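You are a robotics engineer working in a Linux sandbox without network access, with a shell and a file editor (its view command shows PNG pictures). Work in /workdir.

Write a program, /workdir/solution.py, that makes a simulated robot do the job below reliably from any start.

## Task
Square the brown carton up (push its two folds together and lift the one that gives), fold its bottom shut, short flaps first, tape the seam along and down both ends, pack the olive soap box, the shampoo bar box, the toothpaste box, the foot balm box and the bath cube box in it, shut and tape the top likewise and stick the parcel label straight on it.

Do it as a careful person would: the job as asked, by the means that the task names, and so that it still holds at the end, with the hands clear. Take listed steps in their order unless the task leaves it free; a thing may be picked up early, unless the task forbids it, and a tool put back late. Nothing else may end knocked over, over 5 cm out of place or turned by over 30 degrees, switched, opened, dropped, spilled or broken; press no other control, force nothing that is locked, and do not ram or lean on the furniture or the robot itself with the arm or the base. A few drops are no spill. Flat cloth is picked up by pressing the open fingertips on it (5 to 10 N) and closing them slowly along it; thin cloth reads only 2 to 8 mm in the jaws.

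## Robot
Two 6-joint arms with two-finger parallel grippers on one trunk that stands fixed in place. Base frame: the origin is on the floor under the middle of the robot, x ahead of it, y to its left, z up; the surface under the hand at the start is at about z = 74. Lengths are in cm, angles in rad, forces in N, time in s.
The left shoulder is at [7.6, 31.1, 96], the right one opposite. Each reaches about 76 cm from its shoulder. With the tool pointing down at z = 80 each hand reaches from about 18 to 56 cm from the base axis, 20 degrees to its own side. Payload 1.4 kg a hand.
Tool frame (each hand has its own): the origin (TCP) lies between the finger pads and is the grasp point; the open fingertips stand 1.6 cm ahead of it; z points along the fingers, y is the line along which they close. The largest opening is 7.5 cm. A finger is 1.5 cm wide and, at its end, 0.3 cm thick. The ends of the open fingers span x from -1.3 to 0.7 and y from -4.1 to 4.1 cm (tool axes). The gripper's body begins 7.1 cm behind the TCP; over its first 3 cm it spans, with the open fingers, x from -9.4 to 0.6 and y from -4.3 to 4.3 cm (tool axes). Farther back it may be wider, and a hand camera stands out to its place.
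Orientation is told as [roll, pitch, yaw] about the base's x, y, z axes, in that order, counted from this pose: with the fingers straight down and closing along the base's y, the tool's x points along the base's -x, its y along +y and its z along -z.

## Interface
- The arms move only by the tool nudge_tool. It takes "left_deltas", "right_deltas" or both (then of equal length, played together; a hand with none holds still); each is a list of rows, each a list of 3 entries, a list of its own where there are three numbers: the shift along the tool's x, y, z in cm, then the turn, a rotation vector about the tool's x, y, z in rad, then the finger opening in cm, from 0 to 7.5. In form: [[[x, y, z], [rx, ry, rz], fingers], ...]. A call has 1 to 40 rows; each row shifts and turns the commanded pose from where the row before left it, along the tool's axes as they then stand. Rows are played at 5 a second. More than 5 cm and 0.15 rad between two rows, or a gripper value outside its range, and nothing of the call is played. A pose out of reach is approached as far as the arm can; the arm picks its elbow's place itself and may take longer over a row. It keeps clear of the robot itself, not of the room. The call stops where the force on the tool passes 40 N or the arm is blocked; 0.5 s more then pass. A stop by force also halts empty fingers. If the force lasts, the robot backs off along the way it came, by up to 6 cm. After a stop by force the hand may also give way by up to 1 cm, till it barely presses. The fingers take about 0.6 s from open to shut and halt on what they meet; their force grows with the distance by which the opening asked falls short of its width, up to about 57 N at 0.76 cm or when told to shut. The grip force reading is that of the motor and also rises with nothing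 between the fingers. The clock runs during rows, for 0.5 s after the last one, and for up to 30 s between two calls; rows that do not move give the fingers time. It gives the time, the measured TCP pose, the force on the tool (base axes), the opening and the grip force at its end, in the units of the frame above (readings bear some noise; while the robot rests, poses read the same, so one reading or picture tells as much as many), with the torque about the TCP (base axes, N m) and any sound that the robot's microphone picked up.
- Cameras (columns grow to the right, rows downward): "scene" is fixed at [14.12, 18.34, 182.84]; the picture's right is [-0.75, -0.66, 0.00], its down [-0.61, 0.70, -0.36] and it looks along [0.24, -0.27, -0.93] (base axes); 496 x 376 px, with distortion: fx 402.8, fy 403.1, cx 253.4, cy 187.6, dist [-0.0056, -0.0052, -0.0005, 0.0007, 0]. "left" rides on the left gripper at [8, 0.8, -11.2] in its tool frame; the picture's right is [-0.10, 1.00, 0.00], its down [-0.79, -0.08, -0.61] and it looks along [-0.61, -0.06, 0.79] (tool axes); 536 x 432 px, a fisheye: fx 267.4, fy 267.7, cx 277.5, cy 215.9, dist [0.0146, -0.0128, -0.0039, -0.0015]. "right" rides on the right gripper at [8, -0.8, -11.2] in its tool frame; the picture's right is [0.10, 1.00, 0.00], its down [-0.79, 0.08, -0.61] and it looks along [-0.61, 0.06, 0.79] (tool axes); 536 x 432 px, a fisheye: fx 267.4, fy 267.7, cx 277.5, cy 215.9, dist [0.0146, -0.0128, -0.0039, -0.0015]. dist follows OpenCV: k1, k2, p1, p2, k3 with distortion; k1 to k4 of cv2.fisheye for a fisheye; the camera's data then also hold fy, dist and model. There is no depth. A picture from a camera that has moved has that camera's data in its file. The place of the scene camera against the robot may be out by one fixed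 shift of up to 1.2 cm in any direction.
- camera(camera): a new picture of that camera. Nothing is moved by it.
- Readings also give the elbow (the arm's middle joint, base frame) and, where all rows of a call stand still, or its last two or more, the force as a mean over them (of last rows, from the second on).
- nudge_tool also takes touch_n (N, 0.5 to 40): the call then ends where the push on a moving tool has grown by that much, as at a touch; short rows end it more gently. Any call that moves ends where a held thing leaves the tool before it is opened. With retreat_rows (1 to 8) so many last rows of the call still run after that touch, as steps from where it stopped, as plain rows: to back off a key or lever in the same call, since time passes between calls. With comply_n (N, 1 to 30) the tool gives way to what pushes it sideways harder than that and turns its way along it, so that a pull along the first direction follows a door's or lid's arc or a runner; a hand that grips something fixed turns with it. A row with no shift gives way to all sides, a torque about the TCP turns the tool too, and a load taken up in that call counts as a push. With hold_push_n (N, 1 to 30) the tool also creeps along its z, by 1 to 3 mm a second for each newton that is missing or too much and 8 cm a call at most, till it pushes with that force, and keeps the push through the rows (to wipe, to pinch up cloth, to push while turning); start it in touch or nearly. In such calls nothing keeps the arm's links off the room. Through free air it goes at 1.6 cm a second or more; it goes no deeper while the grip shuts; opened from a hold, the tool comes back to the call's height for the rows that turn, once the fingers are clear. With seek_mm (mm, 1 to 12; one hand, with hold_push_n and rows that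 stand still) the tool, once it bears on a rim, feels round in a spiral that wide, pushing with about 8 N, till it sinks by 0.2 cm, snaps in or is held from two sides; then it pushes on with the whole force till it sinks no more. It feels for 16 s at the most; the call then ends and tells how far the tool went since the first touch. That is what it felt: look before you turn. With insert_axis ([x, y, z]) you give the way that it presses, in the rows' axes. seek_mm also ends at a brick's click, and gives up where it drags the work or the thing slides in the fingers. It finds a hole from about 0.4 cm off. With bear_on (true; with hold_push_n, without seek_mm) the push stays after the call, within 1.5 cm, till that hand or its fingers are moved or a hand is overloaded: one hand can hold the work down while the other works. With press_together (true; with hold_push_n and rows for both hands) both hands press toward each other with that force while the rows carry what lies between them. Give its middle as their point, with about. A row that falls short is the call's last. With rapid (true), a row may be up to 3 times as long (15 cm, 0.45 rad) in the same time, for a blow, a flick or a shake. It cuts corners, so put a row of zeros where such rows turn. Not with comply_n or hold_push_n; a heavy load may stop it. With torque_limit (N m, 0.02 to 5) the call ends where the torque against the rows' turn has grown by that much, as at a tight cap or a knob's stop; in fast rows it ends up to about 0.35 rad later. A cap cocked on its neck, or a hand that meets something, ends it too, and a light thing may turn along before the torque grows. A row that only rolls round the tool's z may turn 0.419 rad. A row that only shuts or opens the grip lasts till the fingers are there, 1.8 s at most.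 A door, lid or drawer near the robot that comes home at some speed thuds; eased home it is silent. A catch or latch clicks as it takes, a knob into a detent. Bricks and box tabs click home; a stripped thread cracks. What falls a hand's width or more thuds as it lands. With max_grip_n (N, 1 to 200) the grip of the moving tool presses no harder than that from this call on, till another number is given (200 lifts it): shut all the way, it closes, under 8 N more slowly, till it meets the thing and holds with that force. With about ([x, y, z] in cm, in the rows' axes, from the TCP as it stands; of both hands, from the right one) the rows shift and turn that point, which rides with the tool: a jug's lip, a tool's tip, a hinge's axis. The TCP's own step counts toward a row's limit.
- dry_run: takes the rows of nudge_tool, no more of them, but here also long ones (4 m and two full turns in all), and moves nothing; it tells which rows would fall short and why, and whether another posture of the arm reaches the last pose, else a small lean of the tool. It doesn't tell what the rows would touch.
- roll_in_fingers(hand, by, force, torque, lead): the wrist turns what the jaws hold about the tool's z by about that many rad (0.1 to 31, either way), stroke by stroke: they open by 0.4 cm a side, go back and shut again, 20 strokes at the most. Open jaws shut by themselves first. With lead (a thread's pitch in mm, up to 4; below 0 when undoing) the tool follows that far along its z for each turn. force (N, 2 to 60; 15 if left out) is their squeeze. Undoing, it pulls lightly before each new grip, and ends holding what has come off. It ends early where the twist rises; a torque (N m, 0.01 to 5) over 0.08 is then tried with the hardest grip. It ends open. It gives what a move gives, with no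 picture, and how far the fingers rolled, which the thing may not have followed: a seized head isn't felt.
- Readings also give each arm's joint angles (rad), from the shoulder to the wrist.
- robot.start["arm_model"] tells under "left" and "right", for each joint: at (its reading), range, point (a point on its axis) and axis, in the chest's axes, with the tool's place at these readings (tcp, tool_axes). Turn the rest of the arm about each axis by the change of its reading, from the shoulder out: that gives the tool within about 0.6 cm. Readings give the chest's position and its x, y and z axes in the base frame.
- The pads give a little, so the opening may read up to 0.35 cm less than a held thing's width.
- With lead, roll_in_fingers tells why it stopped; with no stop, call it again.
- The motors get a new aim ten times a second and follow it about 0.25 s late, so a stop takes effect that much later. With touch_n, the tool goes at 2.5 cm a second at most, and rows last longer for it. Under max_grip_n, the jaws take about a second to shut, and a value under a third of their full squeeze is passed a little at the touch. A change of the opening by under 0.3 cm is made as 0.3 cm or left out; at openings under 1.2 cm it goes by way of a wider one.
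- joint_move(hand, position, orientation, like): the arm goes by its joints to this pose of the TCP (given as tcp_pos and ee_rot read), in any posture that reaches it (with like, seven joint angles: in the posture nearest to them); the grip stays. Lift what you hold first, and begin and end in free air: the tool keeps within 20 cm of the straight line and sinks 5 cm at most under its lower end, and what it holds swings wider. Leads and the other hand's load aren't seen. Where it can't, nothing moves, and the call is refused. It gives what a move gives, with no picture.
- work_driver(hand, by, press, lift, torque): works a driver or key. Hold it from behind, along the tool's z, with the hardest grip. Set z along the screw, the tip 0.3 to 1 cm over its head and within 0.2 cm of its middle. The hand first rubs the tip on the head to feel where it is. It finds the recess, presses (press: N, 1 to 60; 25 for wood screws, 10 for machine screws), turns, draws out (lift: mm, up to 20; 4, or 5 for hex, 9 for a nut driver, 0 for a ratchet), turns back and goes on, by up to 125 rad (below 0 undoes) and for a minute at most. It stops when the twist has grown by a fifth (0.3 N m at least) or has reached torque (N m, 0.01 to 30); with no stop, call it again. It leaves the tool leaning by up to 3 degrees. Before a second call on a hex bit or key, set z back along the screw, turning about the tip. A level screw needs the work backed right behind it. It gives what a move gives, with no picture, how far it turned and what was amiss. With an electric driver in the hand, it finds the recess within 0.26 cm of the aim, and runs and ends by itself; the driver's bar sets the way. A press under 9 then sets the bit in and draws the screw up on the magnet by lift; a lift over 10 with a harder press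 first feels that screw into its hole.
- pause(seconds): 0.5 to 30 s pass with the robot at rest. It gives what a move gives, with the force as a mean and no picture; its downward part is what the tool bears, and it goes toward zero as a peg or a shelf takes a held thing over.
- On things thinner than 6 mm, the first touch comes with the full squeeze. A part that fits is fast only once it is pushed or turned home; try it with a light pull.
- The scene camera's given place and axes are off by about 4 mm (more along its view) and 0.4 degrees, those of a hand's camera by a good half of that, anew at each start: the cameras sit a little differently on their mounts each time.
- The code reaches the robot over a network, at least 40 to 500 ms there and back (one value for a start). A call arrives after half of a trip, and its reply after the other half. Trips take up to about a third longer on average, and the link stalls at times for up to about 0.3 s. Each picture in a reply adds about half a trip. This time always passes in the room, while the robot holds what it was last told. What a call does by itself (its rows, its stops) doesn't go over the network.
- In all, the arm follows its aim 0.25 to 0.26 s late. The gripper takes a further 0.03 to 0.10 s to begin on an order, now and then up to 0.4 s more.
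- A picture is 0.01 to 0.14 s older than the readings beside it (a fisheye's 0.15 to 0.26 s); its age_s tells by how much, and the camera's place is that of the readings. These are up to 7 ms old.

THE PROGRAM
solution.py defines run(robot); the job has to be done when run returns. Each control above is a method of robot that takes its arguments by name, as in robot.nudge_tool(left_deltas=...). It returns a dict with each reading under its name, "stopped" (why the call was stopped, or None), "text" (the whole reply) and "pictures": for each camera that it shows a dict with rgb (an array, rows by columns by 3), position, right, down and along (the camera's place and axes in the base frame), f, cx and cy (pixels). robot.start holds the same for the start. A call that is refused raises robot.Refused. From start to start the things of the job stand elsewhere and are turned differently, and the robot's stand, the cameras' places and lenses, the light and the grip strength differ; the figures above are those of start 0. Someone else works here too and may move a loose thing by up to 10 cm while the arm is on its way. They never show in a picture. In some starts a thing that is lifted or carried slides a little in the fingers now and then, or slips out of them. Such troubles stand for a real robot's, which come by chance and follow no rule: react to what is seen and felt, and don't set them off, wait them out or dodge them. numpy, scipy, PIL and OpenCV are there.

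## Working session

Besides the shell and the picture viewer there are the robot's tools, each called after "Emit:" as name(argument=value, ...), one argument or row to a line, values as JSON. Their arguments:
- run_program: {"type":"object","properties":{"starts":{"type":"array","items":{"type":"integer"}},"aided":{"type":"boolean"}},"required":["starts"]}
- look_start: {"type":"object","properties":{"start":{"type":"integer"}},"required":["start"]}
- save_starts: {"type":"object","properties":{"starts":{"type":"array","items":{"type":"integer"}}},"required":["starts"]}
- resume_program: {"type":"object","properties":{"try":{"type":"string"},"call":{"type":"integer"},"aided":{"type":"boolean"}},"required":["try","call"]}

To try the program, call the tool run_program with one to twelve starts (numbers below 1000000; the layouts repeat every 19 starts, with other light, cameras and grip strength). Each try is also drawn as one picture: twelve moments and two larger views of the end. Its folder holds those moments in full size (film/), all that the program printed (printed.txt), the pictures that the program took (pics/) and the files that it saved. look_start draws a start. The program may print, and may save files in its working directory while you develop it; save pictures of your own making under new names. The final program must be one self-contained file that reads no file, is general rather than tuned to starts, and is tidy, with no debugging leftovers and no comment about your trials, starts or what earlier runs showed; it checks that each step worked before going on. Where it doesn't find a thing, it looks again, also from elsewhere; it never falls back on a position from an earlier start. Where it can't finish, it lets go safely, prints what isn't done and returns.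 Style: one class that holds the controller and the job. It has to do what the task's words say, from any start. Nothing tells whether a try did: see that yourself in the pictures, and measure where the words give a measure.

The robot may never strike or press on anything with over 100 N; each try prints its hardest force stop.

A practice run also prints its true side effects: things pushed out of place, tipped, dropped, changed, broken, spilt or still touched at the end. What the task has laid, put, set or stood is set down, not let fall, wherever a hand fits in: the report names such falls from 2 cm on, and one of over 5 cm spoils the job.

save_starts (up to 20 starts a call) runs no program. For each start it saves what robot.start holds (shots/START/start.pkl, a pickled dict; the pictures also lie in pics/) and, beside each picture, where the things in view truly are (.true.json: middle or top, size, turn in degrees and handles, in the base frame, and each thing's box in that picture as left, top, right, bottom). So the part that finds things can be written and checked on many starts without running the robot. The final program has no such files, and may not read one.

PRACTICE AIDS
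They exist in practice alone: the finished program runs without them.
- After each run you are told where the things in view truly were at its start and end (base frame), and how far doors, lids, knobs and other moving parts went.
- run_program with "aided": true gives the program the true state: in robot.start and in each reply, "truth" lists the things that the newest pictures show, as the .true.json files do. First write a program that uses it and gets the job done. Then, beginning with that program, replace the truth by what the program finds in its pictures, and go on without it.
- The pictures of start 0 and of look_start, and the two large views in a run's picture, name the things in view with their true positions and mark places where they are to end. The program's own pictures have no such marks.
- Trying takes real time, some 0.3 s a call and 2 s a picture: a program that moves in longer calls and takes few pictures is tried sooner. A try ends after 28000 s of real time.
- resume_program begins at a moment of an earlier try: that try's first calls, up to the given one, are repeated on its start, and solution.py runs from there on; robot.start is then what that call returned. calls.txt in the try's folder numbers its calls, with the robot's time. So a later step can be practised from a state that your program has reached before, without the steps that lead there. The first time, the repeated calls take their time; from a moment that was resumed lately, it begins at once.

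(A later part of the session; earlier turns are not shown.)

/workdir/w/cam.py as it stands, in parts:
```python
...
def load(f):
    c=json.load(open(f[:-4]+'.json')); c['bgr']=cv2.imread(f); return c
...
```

```bash
cd /workdir && cat src/f_flaps.py
```

```text
    # ---------------------------------------------------------------- shutting and taping

    def at_flap(self, k, posture, bent, push=0.0, off=0.0, along=0.0):
        """The aim that has the shut fingertips on the outside of a flap that is bent in so far."""
        spin, lean, sweep = posture
        crease, out = side_of(self.carton, k)
        flap = flap_of(self.carton, k, bent).R
        lean = min(lean, np.interp(bent, [10, 90], [80, 25]) if k % 2 else 171 - bent)
        R = tilted(spin, lean, sweep * np.interp(bent, [60, 130], [1, 0.3]), -out)
        radius = 5.6 if k % 2 else 6.3
        edge = TIP + np.array([0.75, 0.3, 0.0]) * np.clip(-5 * flap[:, 0] @ R, -1, 1)
        spot = crease + radius * flap[:, 2] + (0.2 + off) * flap[:, 0] + along * self.seam()[1]
        return fingertip(spot, R, 0.0, -push * flap[:, 0], edge)

    def folding(self, angles):
        """Flaps that go through these angles, for each side its own, as obstacles that give way to the fingertips."""
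        ways = [[flap_of(self.carton, k, bent) for bent in way] for k, way in angles.items()]
        return [Block(np.array([[flap.centre - 2.0 * flap.R[:, 0]] for flap in way]),
                      np.array([flap.R for flap in way]), way[0].half) for way in ways]

    def shut_short_flaps(self, **last):
        """Pushes the short flaps in and creases them, each hand to its last angle."""
        tube, sides = self.carton, self.ends(self.carton)

        def way(hand, count):
            return np.minimum(np.linspace(0, max(last.values()), count), last[hand])

        def plan(hand, *posture):
            return [self.at_flap(sides[hand], posture, 0, 0, 3.0),
                    *(self.at_flap(sides[hand], posture, bent, 4.5) for bent in way(hand, 6))]

        self.blocks["short flaps"] = self.folding({sides[hand]: [0, *way(hand, 6)] for hand in SIDE})
        try:
            chosen = self.choose_pair(plan, FLAP_POSTURES, "fold the short flaps", ("carton", "walls", *BOXES),
                                      need=1.0, enough=2.0, count=20)
        finally:
            self.note(tube)

        def both(steps):
            return {hand: [self.at_flap(sides[hand], chosen[hand], *step) for step in steps(hand)] for hand in SIDE}

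        self.travel(**both(lambda hand: [(0, 0, 3.0)]))
        self.move(**both(lambda hand: [(bent, min(4.5, bent / 5)) for bent in way(hand, 12)]), step=1.3)
        self.dbg("pushed", *SIDE)  #dbg
        self.wait(10)
        self.move(**both(lambda hand: [(last[hand] - back, 0, off) for back, off in
                                       ((12, 0), (30, 0), (45, 0), (58, 0), (60, 2))]), step=2.0)
        flaps = {sides[hand]: 0.75 * (last[hand] - 25) for hand in SIDE}
        self.note(tube._replace(flaps=tuple(flaps.get(k, 0) for k in range(4))))

    def pin_short_flap(self):
        """Presses the right short flap onto the boxes, hard enough to hold the carton still. Gives the way back."""
        top, d, across = self.seam()

        def plan(_, *posture):
            return [fingertip(top + along * d - 2.3 * across + z * UP, tilted(*posture, d), 0.0, -push * UP)
                    for along, z, push in ((-13, 6, 0), (-8.6, 4, 0), (-8.6, 0, 8), (-8.6, -1.2, 22))]

        self.blocks["long flaps"] += [flap_of(self.carton, self.ends(self.carton, 1)["left"], bent) for bent in (25, 50, 70, 90)]
        options = choices(graded(range(0, 360, 15)), graded(range(-20, 21, 10), 10, 100), graded(range(-20, 21, 10), 0, 50))
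        aims = plan("right", *self.choose(["right"], plan, options, "hold the short flap down",
                                          ignore=("carton", "walls", "short flaps", *BOXES), enough=1.5)[1])
        self.travel(right=aims[0])
        self.move(right=aims[1:], step=1.5)
        self.dbg("pinned", "right")  #dbg
        return aims[1::-1]

    def slipperiness(self, hand, k, along, posture):
        """How readily the fingertips slide on a long flap that they push, for the way the arm gives."""
        aim, flap = self.at_flap(k, posture, 15, 0, 0, along), flap_of(self.carton, k, 15).R
        q = inverse_kinematics(hand, aim.p, aim.R)[0]
        levers = joint_torques(hand, q, aim.p + aim.R @ aim.at, flap[:, [2, 0]])
        give = levers.T @ (levers / STIFFNESS[:, None])
        steadiness = np.linalg.eigvalsh(np.linalg.pinv(give) + 1.25 * np.array([[0, 1], [1, 0]]))[0]
        return max(1.8 - steadiness, 0) + 5 * abs(give[0, 1])

    def shut_long_flaps(self):
        """Pushes the long flaps in: together, or the far one first while a short flap that stands up is held down."""
        tube, sides = self.carton, self.ends(self.carton, 1)
        steps = [(0, 0, 3.0), (0, 0, 0), (6, 2, 0), (12, 5, 0), *((bent, 8.5, 0) for bent in range(20, 91, 10)), (90, 16, 0)]
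        back = [(75, 0, 0), (55, 0, 0), (45, 0, 2)]

        def aims(hand, option, part):
            return [self.at_flap(sides[hand], option[1], *step, option[0]) for step in part]

        def plan(hand, *option):
            return aims(hand, option, steps[:1] + steps[1::2])

        def push(hands, alongs):
            self.blocks["long flaps"] = self.folding({sides[hand]: [0] + [s[0] for s in steps[1::2]] for hand in hands})
            postures = choices(graded(range(0, 360, 20)), graded(range(40, 81, 10)), graded(range(-60, 61, 15), 0, 150))
            options = {hand: sorted((cost + self.slipperiness(hand, sides[hand], *option), option)
                                    for cost, option in choices(alongs, postures)) for hand in hands}
            rules = dict(ignore=("carton", "walls", "short flaps", *BOXES), enough=2.0)
            try:
                if len(hands) == 2:
                    chosen = self.choose_pair(plan, options, "fold the long flaps", need=1.0, count=30, **rules)
                else:
                    chosen = dict([self.choose(hands, plan, options[hands[0]], "fold a long flap", **rules)])
            finally:
                self.note(self.carton)
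            print("      slip", [F(self.slipperiness(h, sides[h], *o), 2) for h, o in chosen.items()])  #dbg
            print("      lead", [F(np.linalg.norm(self.command(h, aims(h, o, steps[-1:])[0])[0] - aims(h, o, steps[-1:])[0].p)) for h, o in chosen.items()])  #dbg
            self.travel(**{hand: aims(hand, option, steps[:1]) for hand, option in chosen.items()})
            for part in (steps[1:4], steps[4:6], steps[6:9], steps[9:]):
                self.move(**{hand: aims(hand, option, part) for hand, option in chosen.items()}, step=1.5)
                self.dbg("pushed", *chosen)  #dbg
            return chosen

        if tube.shut:
            away = self.pin_short_flap()
            chosen = push(["left"], graded((-5, -3.5), -5, 5))
            self.note(tube._replace(flaps=tuple(0 if k == sides["right"] else 90 for k in range(4))))
            self.move(right=away, step=2.5)
            chosen.update(push(["right"], graded((-5, -3.5, -2), chosen["left"][0], 5)))
        else:
            chosen = push(SIDE, graded((0,)))
        self.wait(2)
        self.move(**{hand: aims(hand, option, back) for hand, option in chosen.items()}, step=2.0)
        self.note(tube._replace(flaps=(90, 50, 90, 50)))

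    def seam(self):
        """The middle of the shut carton's top, the way along the seam toward the left, and the way across it."""
        d = self.carton.R[:, 0] * np.sign(self.carton.R[1, 0])
        return self.carton.centre + (HINGE[1] + CARD / 2) * UP, d, np.cross(d, UP)

    def hold_seam(self):
        """Presses both long flaps down with the left hand's two fingers."""
        top, d, _ = self.seam()

        def plan(hand, slant):
            return [fingertip(top + 7.5 * d + z * UP, leaning(-d, slant, d), gap, -push * UP, np.array([0.4, 0.0, 1.6]))
                    for z, gap, push in ((9, 7.5, 0), (4.5, 7.5, 0), (2.8, 6.6, 8), (0.1, 5.6, 16))]

        option = self.choose(["left"], plan, choices(graded(range(0, 51, 10), 30, 40)), "hold the flaps down",
                             ignore=CARTON)[1]
        aims = plan("left", *option)
        self.travel(left=aims[0], ignore=("carton",))
        self.move(left=aims[1:], step=1.2, rest=2)
        self.note(self.carton._replace(flaps=(90, 90, 90, 90)))

    def gun_aim(self, centre, R, gap=0.0, push=None):
        hold = frame(turned([0, 1, 0], -18) @ -UP, AHEAD)
        return Aim(centre + R @ GUN_GRIP, R @ hold, gap, push, hold.T @ (GUN_ROLLER - GUN_GRIP))

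    def swung_gun(self, by, gap, z=0.0):
        """The aim at the gun's handle when the gun is turned on the spot from where it lay."""
        gun, turn = self.gun_home, turned(UP, by)
        pivot = gun.centre + 4 * gun.R[:, 0]
        return self.gun_aim(pivot + turn @ (gun.centre - pivot) + z * UP, turn @ gun.R, gap)

    def take_gun(self):
        self.gun_home = self.blocks["gun"][0]

        def plan(hand, by):
            first = self.swung_gun(0, 7.5)._replace(R=self.swung_gun(by, 0).R)
            return [first._replace(p=first.p + 8 * UP), first, self.swung_gun(by, 7.5), self.swung_gun(by, 7.5, 8)]

        by, = self.choose(["right"], plan, choices(graded(range(0, 46, 2), 0, 15)), "take the tape gun",
                          ignore=("gun", "table"))[1]
        aims = plan("right", by)
        self.travel(right=aims[0])
        self.move(right=aims[1], step=2.0)
        self.move(right=[self.swung_gun(by, 7.5 - 0.07 * (40 - min(by, 40))), self.swung_gun(by, 3.2)],
                  step=1.0, rest=1, max_grip_n=200)
        self.fingers("right", 0.0)
        self.dbg("gun", "right")  #dbg
        hold = self.gun_aim(np.zeros(3), np.eye(3))
        balls = [(x, -1.66, 0, 1.8) for x in (-14, -11.5, -9)] + [(14.15, -4.8, z, 1.2) for z in (-1.7, 0, 1.7)]
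        balls += [(*(np.array([3.7, 1.05, 0]) + 2.6 * heading(a)), 2.8) for a in range(0, 360, 60)]
        balls = np.array(balls + [(10.5, -3.3, z, 1.6) for z in (-1.4, 1.4)])
        balls[:, :3] = (balls[:, :3] - hold.p) @ hold.R
        self.held["right"] = Load(balls, (np.array([1.0, 0.0, -0.3]) - hold.p) @ hold.R, 4.5)
        self.gun_turn = by
        del self.blocks["gun"]
        self.move(right=self.swung_gun(by, 0.0, 8), step=2.0)

    def return_gun(self):
        by = self.gun_turn
        self.travel(right=self.swung_gun(by, 0.0, 7))
        self.move(right=[self.swung_gun(by, 0.0, 1.5)], step=2.0)
        self.move(right=self.swung_gun(by, 0.0)._replace(push=-5.5 * UP), step=0.5)
        self.held["right"] = None
        self.move(right=self.swung_gun(by, 0.0))
        self.fingers("right", 7.5)
        if by > 8:
            back = self.swung_gun(0, 7.5)._replace(R=self.aim["right"].R)
            self.move(right=back._replace(p=back.p + 2.3 * self.gun_home.R[:, 1]), step=1.2)
            self.move(right=back)
        self.move(right=self.shifted("right", 8 * UP))
        self.blocks["gun"] = [self.gun_home]

    def roller(self, along, height, lean, forward=0.0, down=0.0, aside=0.0):
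        """The aim that has the gun's roller there at the seam, its handle leaning forward, with that push."""
        top, d, across = self.seam()
        R = turned(d, 3.5) @ turned(across, -lean) @ np.column_stack([-UP, -d, -across])
        spot = top + along * d + height * UP + (aside + self.roller_offset) * across
        return self.gun_aim(spot - R @ GUN_ROLLER, R, 0.0, forward * d - down * UP)

    def roll(self, *steps, step=1.5):
        """Takes the roller through these steps. Gives where it is then read: along the seam and over the top."""
        self.move(right=[self.roller(*s) for s in steps], step=step, turn=0.08)
        self.dbg_roller(steps[-1])  #dbg
        top, d, _ = self.seam()
        off = self.point("right", self.aim["right"].at) - top
        return off @ d, off[2]

    def side_hold(self):
        """Aims for the left hand to press on the carton's top from the side, out of the gun's way."""
        top, d, across = self.seam()

        def plan(hand, along, spin, lean, sweep):
            R = tilted(spin, lean, sweep, -across)
            return [fingertip(top + along * d + 6.3 * across + z * UP, R, 0.0, -push * UP)
                    for z, push in ((3, 0), (0, 16))]

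        later = self.joints_at("right", [self.roller(*s) for s in ((-2, 1.2, -5), (4, 1.2, 20), (10, 1.2, 42),
                                                                  (13, -6, 50), (19, -6, 35))])
        options = choices(graded((-3, 0, 3), 0, 20), graded(range(0, 360, 45)), graded(range(0, 46, 15), 30, 100),
                          graded(range(-45, 46, 15), 0, 100))
        found = self.ranked("left", plan, options, (*CARTON, "arm"), count=60)
        if not found:
            raise Trouble("there is no way to hold the carton for the tape")
        return max(found, key=lambda f: f[0] + min(2.5, self.arms_apart(
            "right", later, self.joints_at("left", f[2])[1], None, 0.0).min()))[2]

    def tape(self):
        """Lays one strip up the right end, along the seam and down the left end, and pulls it off there."""
        d = self.seam()[1]
        end, leg = LONG + CARD + 1.2, 7.0
        self.roller_offset = 0.0
        steady = self.side_hold()
        self.travel(right=self.roller(-end - 3.5, 4, 8))
        self.hold_seam()
        self.dbg("hold", "left")  #dbg
        self.roll((-8, 4, -5), step=2.5)
        self.dbg_pictures()  #dbg
        _, level = self.roll((-8, 3.5, -5, 0, 0, -5.5), (-8, 1.2, -5, 0, 3, -5.5))
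        self.roll((-8, level + 2, -5, 0, 0, -5.5), (-end - 3.5, level + 2, 6), (-end - 3.5, level - leg, -5), step=2.0)
        wall, _ = self.roll((-end, level - leg, -5), (-end, level - leg, -5, 4.5))
        self.dbg_pictures()  #dbg
        _, z = self.roll((wall, level - leg, -5, 7), (wall, level - 3.3, -5, 7, -1))
        self.roll((wall, 2 * level - 5.3 - z, -5, 6.5, -1))
        self.roll((wall, level - 2, -5, 0.8))
        for over in (0.7, 1.4, 2.1):
            along, z = self.roll((wall, level + over, -5, 0.5, -0.5), (wall + 2, level + over, -5, 0, -0.5))
            if along > wall + 1.4:
                break
        else:
            raise Trouble("the roller does not get onto the carton")
        self.roll((along, level, -5, 0.3, 2), (along, level, -5, 0.5, 9))
        self.roll((wall + 9.5, level, -5, 1.5, 12))
        self.dbg_pictures()  #dbg
        self.move(left=self.shifted("left", 3 * UP + 1 * d))
        self.travel(left=steady[0]._replace(gap=0.0))
        self.move(left=steady[1], step=1.2)
        self.dbg("steady", "left")  #dbg
        far = wall + 2 * end
        self.roll((far - 10, level, 20, 1.5, 10), (far - 5.5, level, 42, 1, 9), step=2.0)
        self.dbg_pictures()  #dbg
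        _, level = self.roll((far - 4, level, 50, 1, 7.5))
        for along in np.arange(far - 2.4, far + 3.5, 0.8):
            wall, z = self.roll((along, level, 50, 1, 7))
            if z < level - 1.2:
                break
        else:
            raise Trouble("the roller does not get off the carton")
        self.roll((wall, z, 50), (wall, level - 2.6, 50))
        wall, _ = self.roll((wall - 1.5, level - 2.6, 50, -3, 0.8))
        self.roll((wall, level - 2.4, 50, -5, 0.8), (wall, level - leg - 0.6, 50, -5, 1))
        self.dbg_pictures()  #dbg
        self.roll((wall, level - leg, 50), (wall + 1.5, level - leg, 40))
        for out in (3, 5, 7, 9, 11):
            self.roll((wall + out, level - leg + 0.3 * out, 30))
            if "snap" in self.last["text"]:
                break
        self.move(left=steady[0])
```

```bash
cd /workdir && cat src/dev.py build.py w/e38.py w/e35.py w/e33.py w/e34.py w/dry.py
```

```text
# ---------------------------------------------------------------- development only
import base64, pickle, traceback, zlib


def F(v, n=1):
    return "(" + " ".join(f"{x:.{n}f}" for x in np.ravel(v)) + ")"


class Counting:
    def __init__(self, robot, n):
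        self.robot, self.n, self.start, self.Refused = robot, n, robot.start, robot.Refused
        self.truth = robot.start.get("truth")

    def __getattr__(self, name):
        def call(**k):
            r = getattr(self.robot, name)(**k)
            self.n += 1
            self.truth = r.get("truth")
            return r
        return call


class Dev(CartonPacker):
    T = None
    fake = None

    def play(self, rows, options):
        qs = {h: inverse_kinematics(h, *(np.array([pose[k] for _, pose in rows[h]]) for k in (0, 1)))[0] if h in rows
              else inverse_kinematics(h, *self.sent[h])[0] for h in SIDE}
        qa = {h: self.joints_at(h, [a for a, _ in rows[h]]) if h in rows else self.joints(h) for h in SIDE}
        apart = [self.arms_apart("left", q["left"], q["right"]).min() + 1.5 for q in (qs, qa)]
        if min(apart) < 1.5:
            print("   !! arms apart (cmd, aim)", F(apart))
        return super().play(rows, options)

    def say(self, hand, label="", at=TIP):
        p, R = self.pose(hand)
        a = self.aim[hand]
        print(f"[{self.robot.n}] {label} {hand[0]} at={F(p + R @ at)} e={F(p + R @ at - a.p - a.R @ at)} f={F(self.felt(hand, at))} g={self.opening(hand)} {self.last['stopped'] or ''}")

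    def truth(self, label="", cam=None, quiet=False):
        if cam:
            self.robot.camera(camera=cam)
        if self.robot.truth is None:
            return {}
        T = {t["name"].replace("brown carton ", ""): t for t in self.robot.truth}
        self.T = dict(self.T or {}, **T)
        W = {"".join(w[0] for w in k.split()): t["now"] for k, t in T.items() if "now" in t}
        wall = W.get("lw", W.get("rw", 180 - W.get("bw", 180)))
        s = f"wall={wall:.0f} " + " ".join(f"{k}={a:.0f}" for k, a in sorted(W.items()) if k[-1] == "f" and abs(a) > 0.6)
        c, i = T.get("brown carton"), T.get("inside")
        if not quiet:
            print(f"  T{self.robot.n}", label, s, (c["centre"], c["yaw"], c["tilt"]) if c else "", ("in", i["top"], i["yaw"]) if i and not c else "")
        return T

    def dbg(self, label, *hands):
        self.truth(label)
        if hands:
            print("      ", *[f"{h[0]}: e={F(self.point(h, self.aim[h].at) - self.aim[h].p - self.aim[h].R @ self.aim[h].at)} f={F(self.felt(h, self.aim[h].at))} g={self.opening(h)}" for h in hands], self.last["stopped"] or "")

    def dbg_roller(self, step):
        top, d, n = self.seam()
        at = self.aim["right"].at; p = self.point("right", at) - top; f = self.felt("right", at)
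        c = (self.truth(quiet=True).get("brown carton") or {})
        print(f"  R{self.robot.n}", F(step), "->", F([p @ d, p @ n, p[2]]), "f", F([f @ d, f @ n, f[2]]), c.get("centre", ""), c.get("yaw", ""), self.last["stopped"] or "", *re.findall("heard.*", self.last["text"]))

    def dbg_pictures(self):
        self.robot.camera(camera="left")
        T = self.truth("", "scene", True)
        g = T.get("blue tape gun") or {}
        if "handles" in g:
            top, d, n = self.seam()
            v = unit(np.array(g["centre"]) - g["handles"][0]); R = frame(-n - (-n @ v) * v, v) @ turned(UP, -9.9)
            p = np.array(g["centre"]) + R @ GUN_ROLLER - top
            print("       TRUE roller", F([p @ d, p @ n, p[2]]), g["tilt"], g["yaw"])

    def true_carton(self, E):
        T = self.truth("see", "scene", True)
        if not T:
            return E
        f = T.get("brown carton")
        if f is None:
            f = dict(T["inside"]) if "inside" in T else None
        ref = self.T["brown carton"] if f is None else f
        R = turned(UP, wrapped(ref["yaw"] - bearing(E.R[:, 0]), 180)) @ E.R
        W = {k: t["now"] for k, t in T.items() if "now" in t}
        shear = W.get("left wall", W.get("right wall", 180 - W.get("back wall", 180 - E.shear)))
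        if E.shut: shear = 90.0
        tube = E._replace(R=R, shear=shear)
        for name, ks in (("brown carton", (1, 3)), ("back wall", (1, 3)), ("left wall", (0, 2)), ("right wall", (0, 2))):
            if name in T:
                P = panels(tube)
                off = min((np.array(T[name]["centre"]) - P[k].centre for k in ks), key=np.linalg.norm)
                tube = tube._replace(centre=tube.centre + off)
                break
        flaps = list(E.flaps)
        for name, t in T.items():
            if name.endswith("flap") and (np.array(t["pivot"]) - tube.centre) @ tube.R[:, 2] > 0:
                flaps[int(np.argmin([np.linalg.norm(side_of(tube, k)[0] - t["pivot"]) for k in range(4)]))] = t["now"]
        return on_table(tube._replace(flaps=tuple(flaps)))

    def see_carton(self):
        E = self.carton
        self.note(self.true_carton(E))
        t = self.carton
        print(f"  see carton {F(t.centre)} yaw {bearing(t.R[:, 0]):.0f} shear {t.shear:.0f} flaps {F(t.flaps, 0)} | expected {F(E.centre)} {bearing(E.R[:, 0]):.0f} {E.shear:.0f}")

    def nearest(self, hand, aim, names=("walls", "short flaps", "long flaps")):
        tool = self.tool_balls(hand, aim.gap)
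        cen, rad = arm_balls(hand, self.joints_at(hand, [aim])[0], tool)
        d, nm, k, i = min(((block_distance(b, cen) - rad).min(), nm, k, (block_distance(b, cen) - rad).argmin()) for nm in names for k, b in enumerate(self.blocks[nm]))
        return f"{d:.1f} {nm[0]}{k} {F(tool[i - 13][:3], 0) if i >= 13 else i}"

    def true_boxes(self):
        top, d, n = self.seam()
        for t in self.robot.truth or []:
            p = np.array(t.get("centre", [999, 0, 0])) - top
            if t["name"] in BOXES and np.linalg.norm(p[:2]) < 14:
                print("       ", t["name"][:8], F([p @ d, p @ n, t["centre"][2] - TABLE]), "yaw", round(wrapped(t["yaw"] - bearing(d), 180)), "tilt", t["tilt"], t["foot_top_z"])

    def true_start(self):
        self.park()
        T = self.truth("", "scene", True) or self.fake
        true_blocks(self, T)
        f = T["brown carton"]; u = heading(f["yaw"])
        self.note(on_table(Tube(np.array(f["centre"]) + 8 * u, np.column_stack([u, UP, np.cross(u, UP)]), 2.0, False, (0, 0, 0, 0))))

    def mark(self, name):
        state = {k: v for k, v in self.__dict__.items() if k not in ("robot", "last")}
        plain = lambda o: (type(o).__name__, [plain(x) for x in o]) if hasattr(o, "_fields") else ("dict", {k: plain(v) for k, v in o.items()}) if isinstance(o, dict) else (type(o).__name__, [plain(x) for x in o]) if isinstance(o, (list, tuple)) else ("raw", o)
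        with open(f"state_{name}.pkl", "wb") as f:
            pickle.dump((self.robot.n, name, plain(state), {k: v for k, v in self.last.items() if k not in ("pictures", "truth")}), f)
        print(f"== {name} call {self.robot.n} t={self.last['time_s']:.0f}")


def revive(x):
    kind, v = x
    if kind == "raw":
        return v
    if kind == "dict":
        return {k: revive(w) for k, w in v.items()}
    items = [revive(w) for w in v]
    return items if kind == "list" else tuple(items) if kind == "tuple" else globals()[kind](*items)


def make(robot, cls):
    if STATE:
        n, name, state, last = pickle.loads(zlib.decompress(base64.b64decode(STATE)))
        c = cls.__new__(cls)
        c.robot, c.last = Counting(robot, n), last
        c.__dict__.update(revive(state))
        return c, name
    return cls(Counting(robot, 0)), None


def true_blocks(c, T):
    for name, t in T.items():
        if "box" in name:
            c.blocks[name] = [Block(np.array(t["centre"]), turned(UP, t["yaw"]), np.array(t["size"]) / 2)]
        if "gun" in name:
            c.blocks["gun"] = [Block(np.array(t["centre"]), turned(UP, t["yaw"]), np.array(t["size"]) / 2)]
        if "label" in name and "feeder" not in c.blocks:
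            R = turned(UP, t["yaw"])
            c.blocks["feeder"] = [Block(np.array(t["centre"][:2] + [77.8]) + 2.6 * R[:, 1], R, np.array([6, 7, 3.8]))]
"""usage: build.py extra.py [state.pkl]   (dev build)  |  build.py final"""
import sys, glob, base64, zlib, pickle
parts = sorted(glob.glob('/workdir/src/[a-y]_*.py'))
s = "".join(open(p).read() for p in parts)
if sys.argv[1] == 'final':
    s += open('/workdir/src/z_run.py').read()
    s = ''.join(l for l in s.splitlines(True) if '#dbg' not in l)
else:
    st = ''
    if len(sys.argv) > 2:
        raw = open(sys.argv[2], 'rb').read()
        st = base64.b64encode(zlib.compress(raw)).decode()
        print('resume at call', pickle.loads(raw)[:2])
    s += open('/workdir/src/dev.py').read() + f"\nSTATE = '{st}'\n" + open(sys.argv[1]).read()
compile(s, 'solution.py', 'exec')
open('/workdir/solution.py', 'w').write(s)

def lab(c, s=""):
    t = [t for t in c.robot.truth or [] if "label" in t["name"] and "feeder" not in t["name"]]
    top, d, n = c.seam()
    print("     ", c.robot.n, s, [(F([(x["centre"] - top) @ v for v in (d, n, UP)]), x["yaw"], x["tilt"], x["foot_top_z"], x["size"]) for x in t], c.opening("right"), F(c.felt("right")), c.last["stopped"], *re.findall("heard.*", c.last["text"]))

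def run(robot):
    c, stage = make(robot, Dev)
    c.blocks["gun"] = [Block(np.array([45.5, -46.5, 76.9]), turned(UP, 30), GUN_HALF)]
    L = np.array([66.0, -35.0, 81.5]); y = AHEAD
    top, d, n = c.seam()
    def hold(spot, y, psi, pitch, gap):
        z = turned(UP, psi) @ y
        return fingertip(spot, turned(np.cross(UP, y), pitch) @ frame(z, -np.cross(UP, z)), gap)
    psi = 10
    E = top - 5.7 * d - 2.5 * n
    def lay(phi, gap=0.0, back=0.0):
        return hold(E + (9.5 * np.cos(np.radians(phi)) + back) * d + 9.5 * np.sin(np.radians(phi)) * UP, -d, psi, 27, gap)
    if stage == "back2":
        aims = [hold(L - (4 + b) * y + h * UP, y, psi, 27, g) for b, h, g in ((6, 0, 2.5), (0, 0, 2.5), (3, 1, 0), (8, 7, 0), (9, 14, 0))]
        c.travel(right=aims[0]); c.move(right=aims[1], step=1.0, rest=1); c.fingers("right", 0.0, rest=5, max_grip_n=30)
        c.move(right=aims[2:], step=1.2); c.robot.camera(camera="scene"); lab(c)
        c.look_from(["left"], top - 2.5 * n, (25, 30), (60, 70, 80, 90), (20, 30, 40))
        a = lay(45); c.travel(right=a._replace(p=a.p + 5 * UP), rest=2); c.robot.camera(camera="scene"); c.robot.camera(camera="right"); lab(c)
        c.mark("over")
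    for phi in (45, 35, 25, 15, 8):
        c.move(right=lay(phi), step=1.0, rest=1); c.robot.camera(camera="left"); lab(c, phi)
    c.mark("laid")
    a = lay(8, 1.5); c.move(right=a._replace(p=a.p + 0.7 * UP), rest=3); c.robot.camera(camera="left"); lab(c, "open")
    for back in (1.5, 3, 6):
        a = lay(8, 1.5, back); c.move(right=a._replace(p=a.p + 0.7 * UP), step=0.7); c.robot.camera(camera="left"); lab(c, back)
    c.move(right=c.shifted("right", 6 * UP)); c.robot.camera(camera="left"); lab(c); c.robot.camera(camera="scene")
    c.mark("left")

FOLD, TAPE, PACK = (np.array([41.0, -4.0]), -90), (np.array([40.5, -7.0]), -31), (np.array([40.0, 0.0]), -41)
def run(robot):
    c, stage = make(robot, Dev)
    steps = ["upright", "placed", "packed", "fold2", "shorts2", "swung2", "longs2", "gun2", "taped2", "back2"]
    todo = steps[steps.index(stage) + 1 if stage else 0:]
    for step in todo:
        if step == "placed":
            for name, spot in (("foot balm box", (38, 40)), ("shampoo bar box", (30, 36)), ("bath cube box", (50, 38))):
                c.put_aside(name, [(0, np.array([*spot, 0.0]))])
            c.park(); true_blocks(c, c.truth("", "scene", True))
            c.swing_round(*PACK); c.park(); c.see_carton(); true_blocks(c, c.truth("", "scene", True))
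        if step == "packed":
            for name in PLACES:
                try:
                    c.pack(name)
                except Trouble as e:
                    print(e)
                    c.put_aside(name, [(0, np.array([42.0, 28.0, 0]))])
                    true_blocks(c, {k: t for k, t in c.truth("", "scene", True).items() if k == name})
                    c.pack(name)
                c.park("left"); c.see_carton(); c.true_boxes()
        if step == "fold2":
            c.swing_round(*FOLD); c.see_carton(); c.true_boxes()
        if step == "shorts2":
            c.shut_short_flaps(left=152, right=108); c.see_carton()
        if step == "swung2":
            c.swing_round(*TAPE); c.see_carton()
        if step == "longs2":
            c.shut_long_flaps(); c.see_carton(); assert min(c.carton.flaps) > 35
        if step == "gun2":
            c.park(); c.blocks["gun"] = [Block(np.array([46.3, -46.9, 76.9]), turned(UP, 21), GUN_HALF)]; c.take_gun(); c.see_carton()
        if step == "taped2":
            c.tape(); c.park("left")
        if step == "back2":
            c.return_gun(); c.park(); c.see_carton()
        c.mark(step)

FOLD, TAPE = (np.array([41.0, -4.0]), -90), (np.array([40.5, -7.0]), -31)
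def run(robot):
    c, stage = make(robot, Dev)
    steps = ["lying", "stood", "square", "shorts", "swung", "longs", "gun", "taped", "back"]
    todo = steps[steps.index(stage) + 1 if stage else 0:]
    c.blocks.setdefault("gun", [Block(np.array([47.6, -48.2, 76.9]), np.eye(3), GUN_HALF)]) if stage not in ("gun", "taped") else 0
    for step in todo:
        if step == "lying":
            c.true_start()
            c.square_up(); c.see_carton()
        if step == "stood":
            c.stand_up(FOLD[0], FOLD[1] + 12); c.see_carton()
        if step == "square":
            c.shear_square(*FOLD); c.see_carton()
        if step == "shorts":
            c.push_flaps(True, 158, 4.5, 12); c.see_carton()
        if step == "swung":
            c.swing_round(*TAPE); c.see_carton()
        if step == "longs":
            c.push_flaps(False, 88, 9.0, 3); c.see_carton()
        if step == "gun":
            c.park(); T = c.truth("", "scene"); true_blocks(c, T); c.take_gun(); c.see_carton()
        if step == "taped":
            c.tape(); c.park("left")
        if step == "back":
            c.return_gun(); c.park(); c.see_carton()
        c.mark(step)

PACK = (np.array([41.0, -4.0]), -45)
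def run(robot):
    c, stage = make(robot, Dev)
    steps = ["back", "tipped", "upright"]
    todo = steps[steps.index(stage) + 1 if stage else 0:]
    for step in todo:
        if step == "tipped":
            c.tip_over(4.0); c.see_carton()
        if step == "upright":
            c.park("right"); c.stand_up(*PACK); c.park(); c.see_carton()
        c.mark(step)
"""runs solution.py against a fake robot that follows exactly (reach check). usage: dry.py"""
import sys, pickle, numpy as np
from scipy.spatial.transform import Rotation
g = {}; exec(open('/workdir/solution.py').read(), g)
import json, glob
N = int(sys.argv[1]) if len(sys.argv) > 1 else 17
FAKE = {t["name"].replace("brown carton ", ""): t for f in glob.glob(f'/workdir/shots/{N}/pics/*.true.json') for t in (lambda d: d if isinstance(d, list) else d.get('things', d.get('truth')))(json.load(open(f)))}
FAKE.setdefault("blue tape gun", dict(centre=[47.6, -48.2, 76.9], yaw=0, size=[30.7, 12.5, 5.8]))
class R:
    Refused = RuntimeError
    def __init__(s):
        s.start = pickle.load(open(f'/workdir/shots/{N}/start.pkl', 'rb')); s.n = 0; s.t = 0
    def reply(s):
        c = s.c; d = dict(c.last, stopped=None, text="", truth=None)
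        for h in ("left", "right"):
            p, Rm = c.command(h, c.aim[h]._replace(push=None)) if False else (c.aim[h].p, c.aim[h].R)
            d[h + "_tcp_pos"] = p; d[h + "_ee_rot"] = Rotation.from_matrix(Rm @ g["TOOL_DOWN"].T).as_euler("xyz"); d[h + "_finger_gap"] = c.aim[h].gap
        return d
    def nudge_tool(s, **k):
        s.n += 1; s.t += 0.5 + 0.2 * len(k.get("left_deltas") or k.get("right_deltas")); return s.reply()
    def camera(s, **k): return s.reply()
    def pause(s, **k): return s.reply()
r = R(); make = g["make"]
def mk(robot, cls):
    c, st = make(robot, cls); r.c = c; roll = c.roll
    def fake_roll(*steps, **k):
        a, z = roll(*steps, **k)
        return (a, z - 3) if len(steps) == 1 and len(steps[0]) == 5 and steps[0][4] == 7 and a > 12.5 else (a, z)
    c.roll = fake_roll; c.fake = FAKE; c.opening = lambda h: (c.aim[h].gap or getattr(c, "_w", 0)); bg = c.box_grip; c.box_grip = lambda *a: (lambda r: (setattr(c, "_w", r[1]), r)[1])(bg(*a)); c.mark = lambda n: print("==", n); return c, st
g["make"] = mk
g["run"](r); print("calls", r.n, "time", round(r.t))
```

View /workdir/start0/pics/000_scene.png

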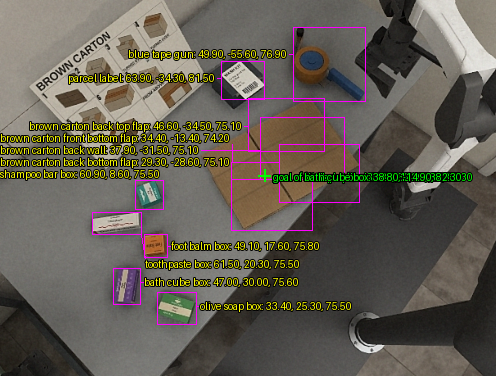

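```bash
cd /workdir && cat w/s12.py w/t5.py w/off.py w/cam.py w/s17.py; ls shots/0/pics; python3 -c "
import json
for t in json.load(open('shots/0/pics/000_scene.true.json')): print(t)
" | cut -c1-330
```

```text
import json,glob,numpy as np,cv2
def truth(N):
    T={}
    for f in glob.glob(f'/workdir/shots/{N}/pics/*.true.json'):
        d=json.load(open(f)); d=d if isinstance(d,list) else d.get('things',d.get('truth'))
        for t in d: T[t['name'].replace('brown carton ','')]=t
    return T
if __name__=="__main__":
  tiles=[]
  for N in range(19):
    T=truth(N); im=np.full((400,560,3),255,np.uint8)
    P=lambda p:(int(280-4*p[1]),int(380-4*p[0]))
    def rect(c,yaw,sx,sy,col,th=1):
        u=np.array([np.cos(np.radians(yaw)),np.sin(np.radians(yaw))]); v=np.array([-u[1],u[0]])
        pts=np.array([P(np.array(c[:2])+a*sx/2*u+b*sy/2*v) for a,b in((1,1),(1,-1),(-1,-1),(-1,1))])
        cv2.polylines(im,[pts],True,col,th) if th>0 else cv2.fillPoly(im,[pts],col)
    for s in(1,-1):
        cv2.circle(im,P((6,30*s)),4*50,(220,220,220)); cv2.circle(im,P((6,30*s)),4*64,(235,200,200)); cv2.circle(im,P((6,30*s)),4,(0,0,0),-1)
    cv2.circle(im,P((42,-4)),4*18,(0,0,255))
    cols={'olive':(0,160,0),'shampoo':(160,160,0),'toothpaste':(120,120,120),'foot':(0,140,255),'bath':(160,0,160)}
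    for k,t in T.items():
        if 'box' in k: rect(t['centre'],t['yaw'],*t['size'][:2],cols[k.split()[0]],-1)
        elif k=='brown carton':
            u=np.array([np.cos(np.radians(t['yaw'])),np.sin(np.radians(t['yaw']))]); rect(np.array(t['centre'][:2])+8*u,t['yaw'],39,26,(40,90,150),2)
        elif 'centre' in t and 'flap' not in k and 'wall' not in k: rect(t['centre'],t['yaw'],*t['size'][:2],(200,80,0)); cv2.putText(im,k[:14],P(t['centre']),0,0.4,(0,0,0))
    cv2.putText(im,str(N),(5,25),0,0.9,(0,0,0),2); cv2.rectangle(im,(0,0),(559,399),(0,0,0))
    tiles.append(cv2.resize(im,None,fx=.72,fy=.72,interpolation=cv2.INTER_AREA))
  tiles.append(tiles[0]*0+255)
  cv2.imwrite('/workdir/w/m.png',np.vstack([np.hstack(tiles[i:i+4]) for i in range(0,20,4)]))
import sys; sys.path.insert(0,'/workdir/w')
import numpy as np, cv2, json
from cam import *
tiles=[]
for s in range(19):
    c=load(f'/workdir/shots/{s}/pics/000_scene.png')
    k=3.0
    xs=np.arange(90,-5,-1/k); ys=np.arange(50,-75,-1/k)
    X,Y=np.meshgrid(xs,ys,indexing='ij')
    P=np.stack([X,Y,0*X+74],-1).reshape(-1,3)
    uv=proj(c,P).reshape(X.shape+(2,)).astype(np.float32)
    im=cv2.remap(c['bgr'][...,::-1].copy(),uv[...,0],uv[...,1],cv2.INTER_LINEAR)
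    im=(255*(im/255.)**0.7).astype(np.uint8).copy()
    f=lambda x,y:(int((50-y)*k),int((90-x)*k))
    a=np.radians(-32); u=np.array([np.cos(a),np.sin(a)]); n=np.array([-u[1],u[0]]); o=np.array([41,-6])
    cv2.polylines(im,[np.array([f(*(o+i*11.85*u+j*8.35*n)) for i,j in ((1,1),(1,-1),(-1,-1),(-1,1))])],True,(255,0,0),1)
    cv2.polylines(im,[np.array([f(*(o+i*11.85*u+j*n)) for i,j in ((1,8.35),(1,27),(-1,27),(-1,8.35))])],True,(0,255,0),1)
    cv2.line(im,f(*(o+12*u)),f(*(o+25*u)),(255,255,0),2)
    cv2.rectangle(im,f(0,40),f(15,-40),(0,0,255),1)
    cv2.putText(im,str(s),(5,20),0,0.7,(255,255,0),2)
    tiles.append(im)
tiles.append(0*im)
cv2.imwrite('/workdir/w/m.png',np.vstack([np.hstack(tiles[i:i+5]) for i in range(0,20,5)])[...,::-1])
"""offline harness: from off import *; c=dummy()"""
import glob, pickle, sys
exec("".join(open(p).read() for p in sorted(glob.glob('/workdir/src/[a-y]_*.py'))) + open('/workdir/src/dev.py').read())
class Fake:
    Refused = RuntimeError
    def __init__(s, start=0): s.start = pickle.load(open(f'/workdir/shots/{start}/start.pkl','rb'))
def dummy(start=0):
    c = Dev(Counting(Fake(start), 0))
    for h in SIDE: c.aim[h] = Aim(*chain(h, PARKED)[2:], 0.0, np.zeros(3), TIP)
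    return c
import numpy as np, json, cv2
from scipy.spatial.transform import Rotation as Rot
def camR(c): 
    M=np.array([c['right'],c['down'],c['along']],float); u,_,v=np.linalg.svd(M); return u@v
def proj(c,P,R=None,pos=None):
    R=camR(c) if R is None else R; pos=np.array(c['position']) if pos is None else pos
    X=(np.atleast_2d(P)-pos)@R.T; d=np.array(c['dist'])
    if c['model']=='fisheye':
        r=np.hypot(X[:,0],X[:,1])+1e-12; t=np.arctan2(r,X[:,2])
        td=t*(1+d[0]*t**2+d[1]*t**4+d[2]*t**6+d[3]*t**8)
        x,y=X[:,0]/r*td,X[:,1]/r*td
    else:
        a,b=X[:,0]/X[:,2],X[:,1]/X[:,2]; r2=a*a+b*b; k=1+d[0]*r2+d[1]*r2*r2+d[4]*r2**3
        x=a*k+2*d[2]*a*b+d[3]*(r2+2*a*a); y=b*k+d[2]*(r2+2*b*b)+2*d[3]*a*b
    return np.column_stack([c['f']*x+c['cx'],c['fy']*y+c['cy']])
def rays(c,uv,R=None):
    R=camR(c) if R is None else R
    uv=np.atleast_2d(uv).astype(float); x=(uv[:,0]-c['cx'])/c['f']; y=(uv[:,1]-c['cy'])/c['fy']; d=np.array(c['dist'])
    if c['model']=='fisheye':
        td=np.hypot(x,y)+1e-12; t=td.copy()
        for _ in range(12): t=td/(1+d[0]*t**2+d[1]*t**4+d[2]*t**6+d[3]*t**8)
        X=np.column_stack([x/td*np.sin(t),y/td*np.sin(t),np.cos(t)])
    else:
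        a,b=x.copy(),y.copy()
        for _ in range(8):
            r2=a*a+b*b; k=1+d[0]*r2+d[1]*r2*r2+d[4]*r2**3
            a,b=(x-2*d[2]*a*b-d[3]*(r2+2*a*a))/k,(y-d[2]*(r2+2*b*b)-2*d[3]*a*b)/k
        X=np.column_stack([a,b,np.ones_like(a)]); X/=np.linalg.norm(X,axis=1)[:,None]
    return X@R
def onplane(c,uv,z,R=None,pos=None):
    r=rays(c,uv,R); p=np.array(c['position']) if pos is None else pos
    return p+r*((z-p[2])/r[:,2])[:,None]
def load(f):
    c=json.load(open(f[:-4]+'.json')); c['bgr']=cv2.imread(f); return c
def ortho(c,o,ex,ey,xr,yr,res=20,R=None,pos=None,grid=0,gamma=1):
    xs=np.arange(xr[0],xr[1],1/res); ys=np.arange(yr[0],yr[1],1/res)
    X,Y=np.meshgrid(xs,ys); P=np.array(o)+X.reshape(-1,1)*np.array(ex)+Y.reshape(-1,1)*np.array(ey)
    uv=proj(c,P,R,pos).reshape(X.shape+(2,)).astype(np.float32)
    im=cv2.remap(c['bgr'],uv[...,0],uv[...,1],cv2.INTER_CUBIC)
    im=(255*(im/255.)**gamma).astype(np.uint8)
    if grid:
        ov=im.copy()
        for x in np.arange(np.ceil(xr[0]/grid)*grid,xr[1],grid):
            u=int((x-xr[0])*res); cv2.line(ov,(u,0),(u,im.shape[0]),(255,255,0),1)
        for y in np.arange(np.ceil(yr[0]/grid)*grid,yr[1],grid):
            v=int((y-yr[0])*res); cv2.line(ov,(0,v),(im.shape[1],v),(255,255,0),1)
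        im=cv2.addWeighted(ov,0.3,im,0.7,0)
        for x in np.arange(np.ceil(xr[0]/grid)*grid,xr[1],grid): cv2.putText(im,f'{x:g}',(int((x-xr[0])*res)+1,10),0,0.35,(0,0,255),1)
        for y in np.arange(np.ceil(yr[0]/grid)*grid,yr[1],grid): cv2.putText(im,f'{y:g}',(0,int((y-yr[0])*res)-1),0,0.35,(0,0,255),1)
    return im
from off import *
from s12 import truth
for N in range(19):
    T=truth(N); c=dummy(N); true_blocks(c,T); out=[]
    for name in BOXES:
        box=c.blocks[name][0]; best={}
        for hand in SIDE:
            r=np.linalg.norm(box.centre[:2]-[6,30*SIDE[hand]])
            if r<52 and hand=="left": best[hand]=(0,); break
            if r>76: continue
            def plan(_,*o):
                aim=c.box_grip(box,*o)[0]
                return [aim._replace(p=aim.p+z*UP) for z in (5,0)]
            spare=min(box.half[0]-1.6,2.6)
            opts=choices(graded((0,1,2,3) if box.half[0]<3 else (0,2)),graded((-20,-30,-40,-50,-55),-20,100),graded((-spare,0,spare),0,10),graded((0,15,-15,28,-28,40,-40),0,25))
            f=c.ranked(hand,plan,opts,(name,),need=0.2,enough=1.0)
            if f: best[hand]=(round(f[0][0],1),*f[0][1])
        if best.get("left",(-9,))[0]<-1.0: out.append((name[:5],[round(float(np.linalg.norm(box.centre[:2]-[6,30*s]))) for s in (1,-1)],{h[0]:F(v) for h,v in best.items()}))
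    print(N,*out,sep="\n    ")
000_left.json
000_left.png
000_left.true.json
000_right.json
000_right.png
000_right.true.json
000_scene.json
000_scene.png
000_scene.true.json
time_s
things
```

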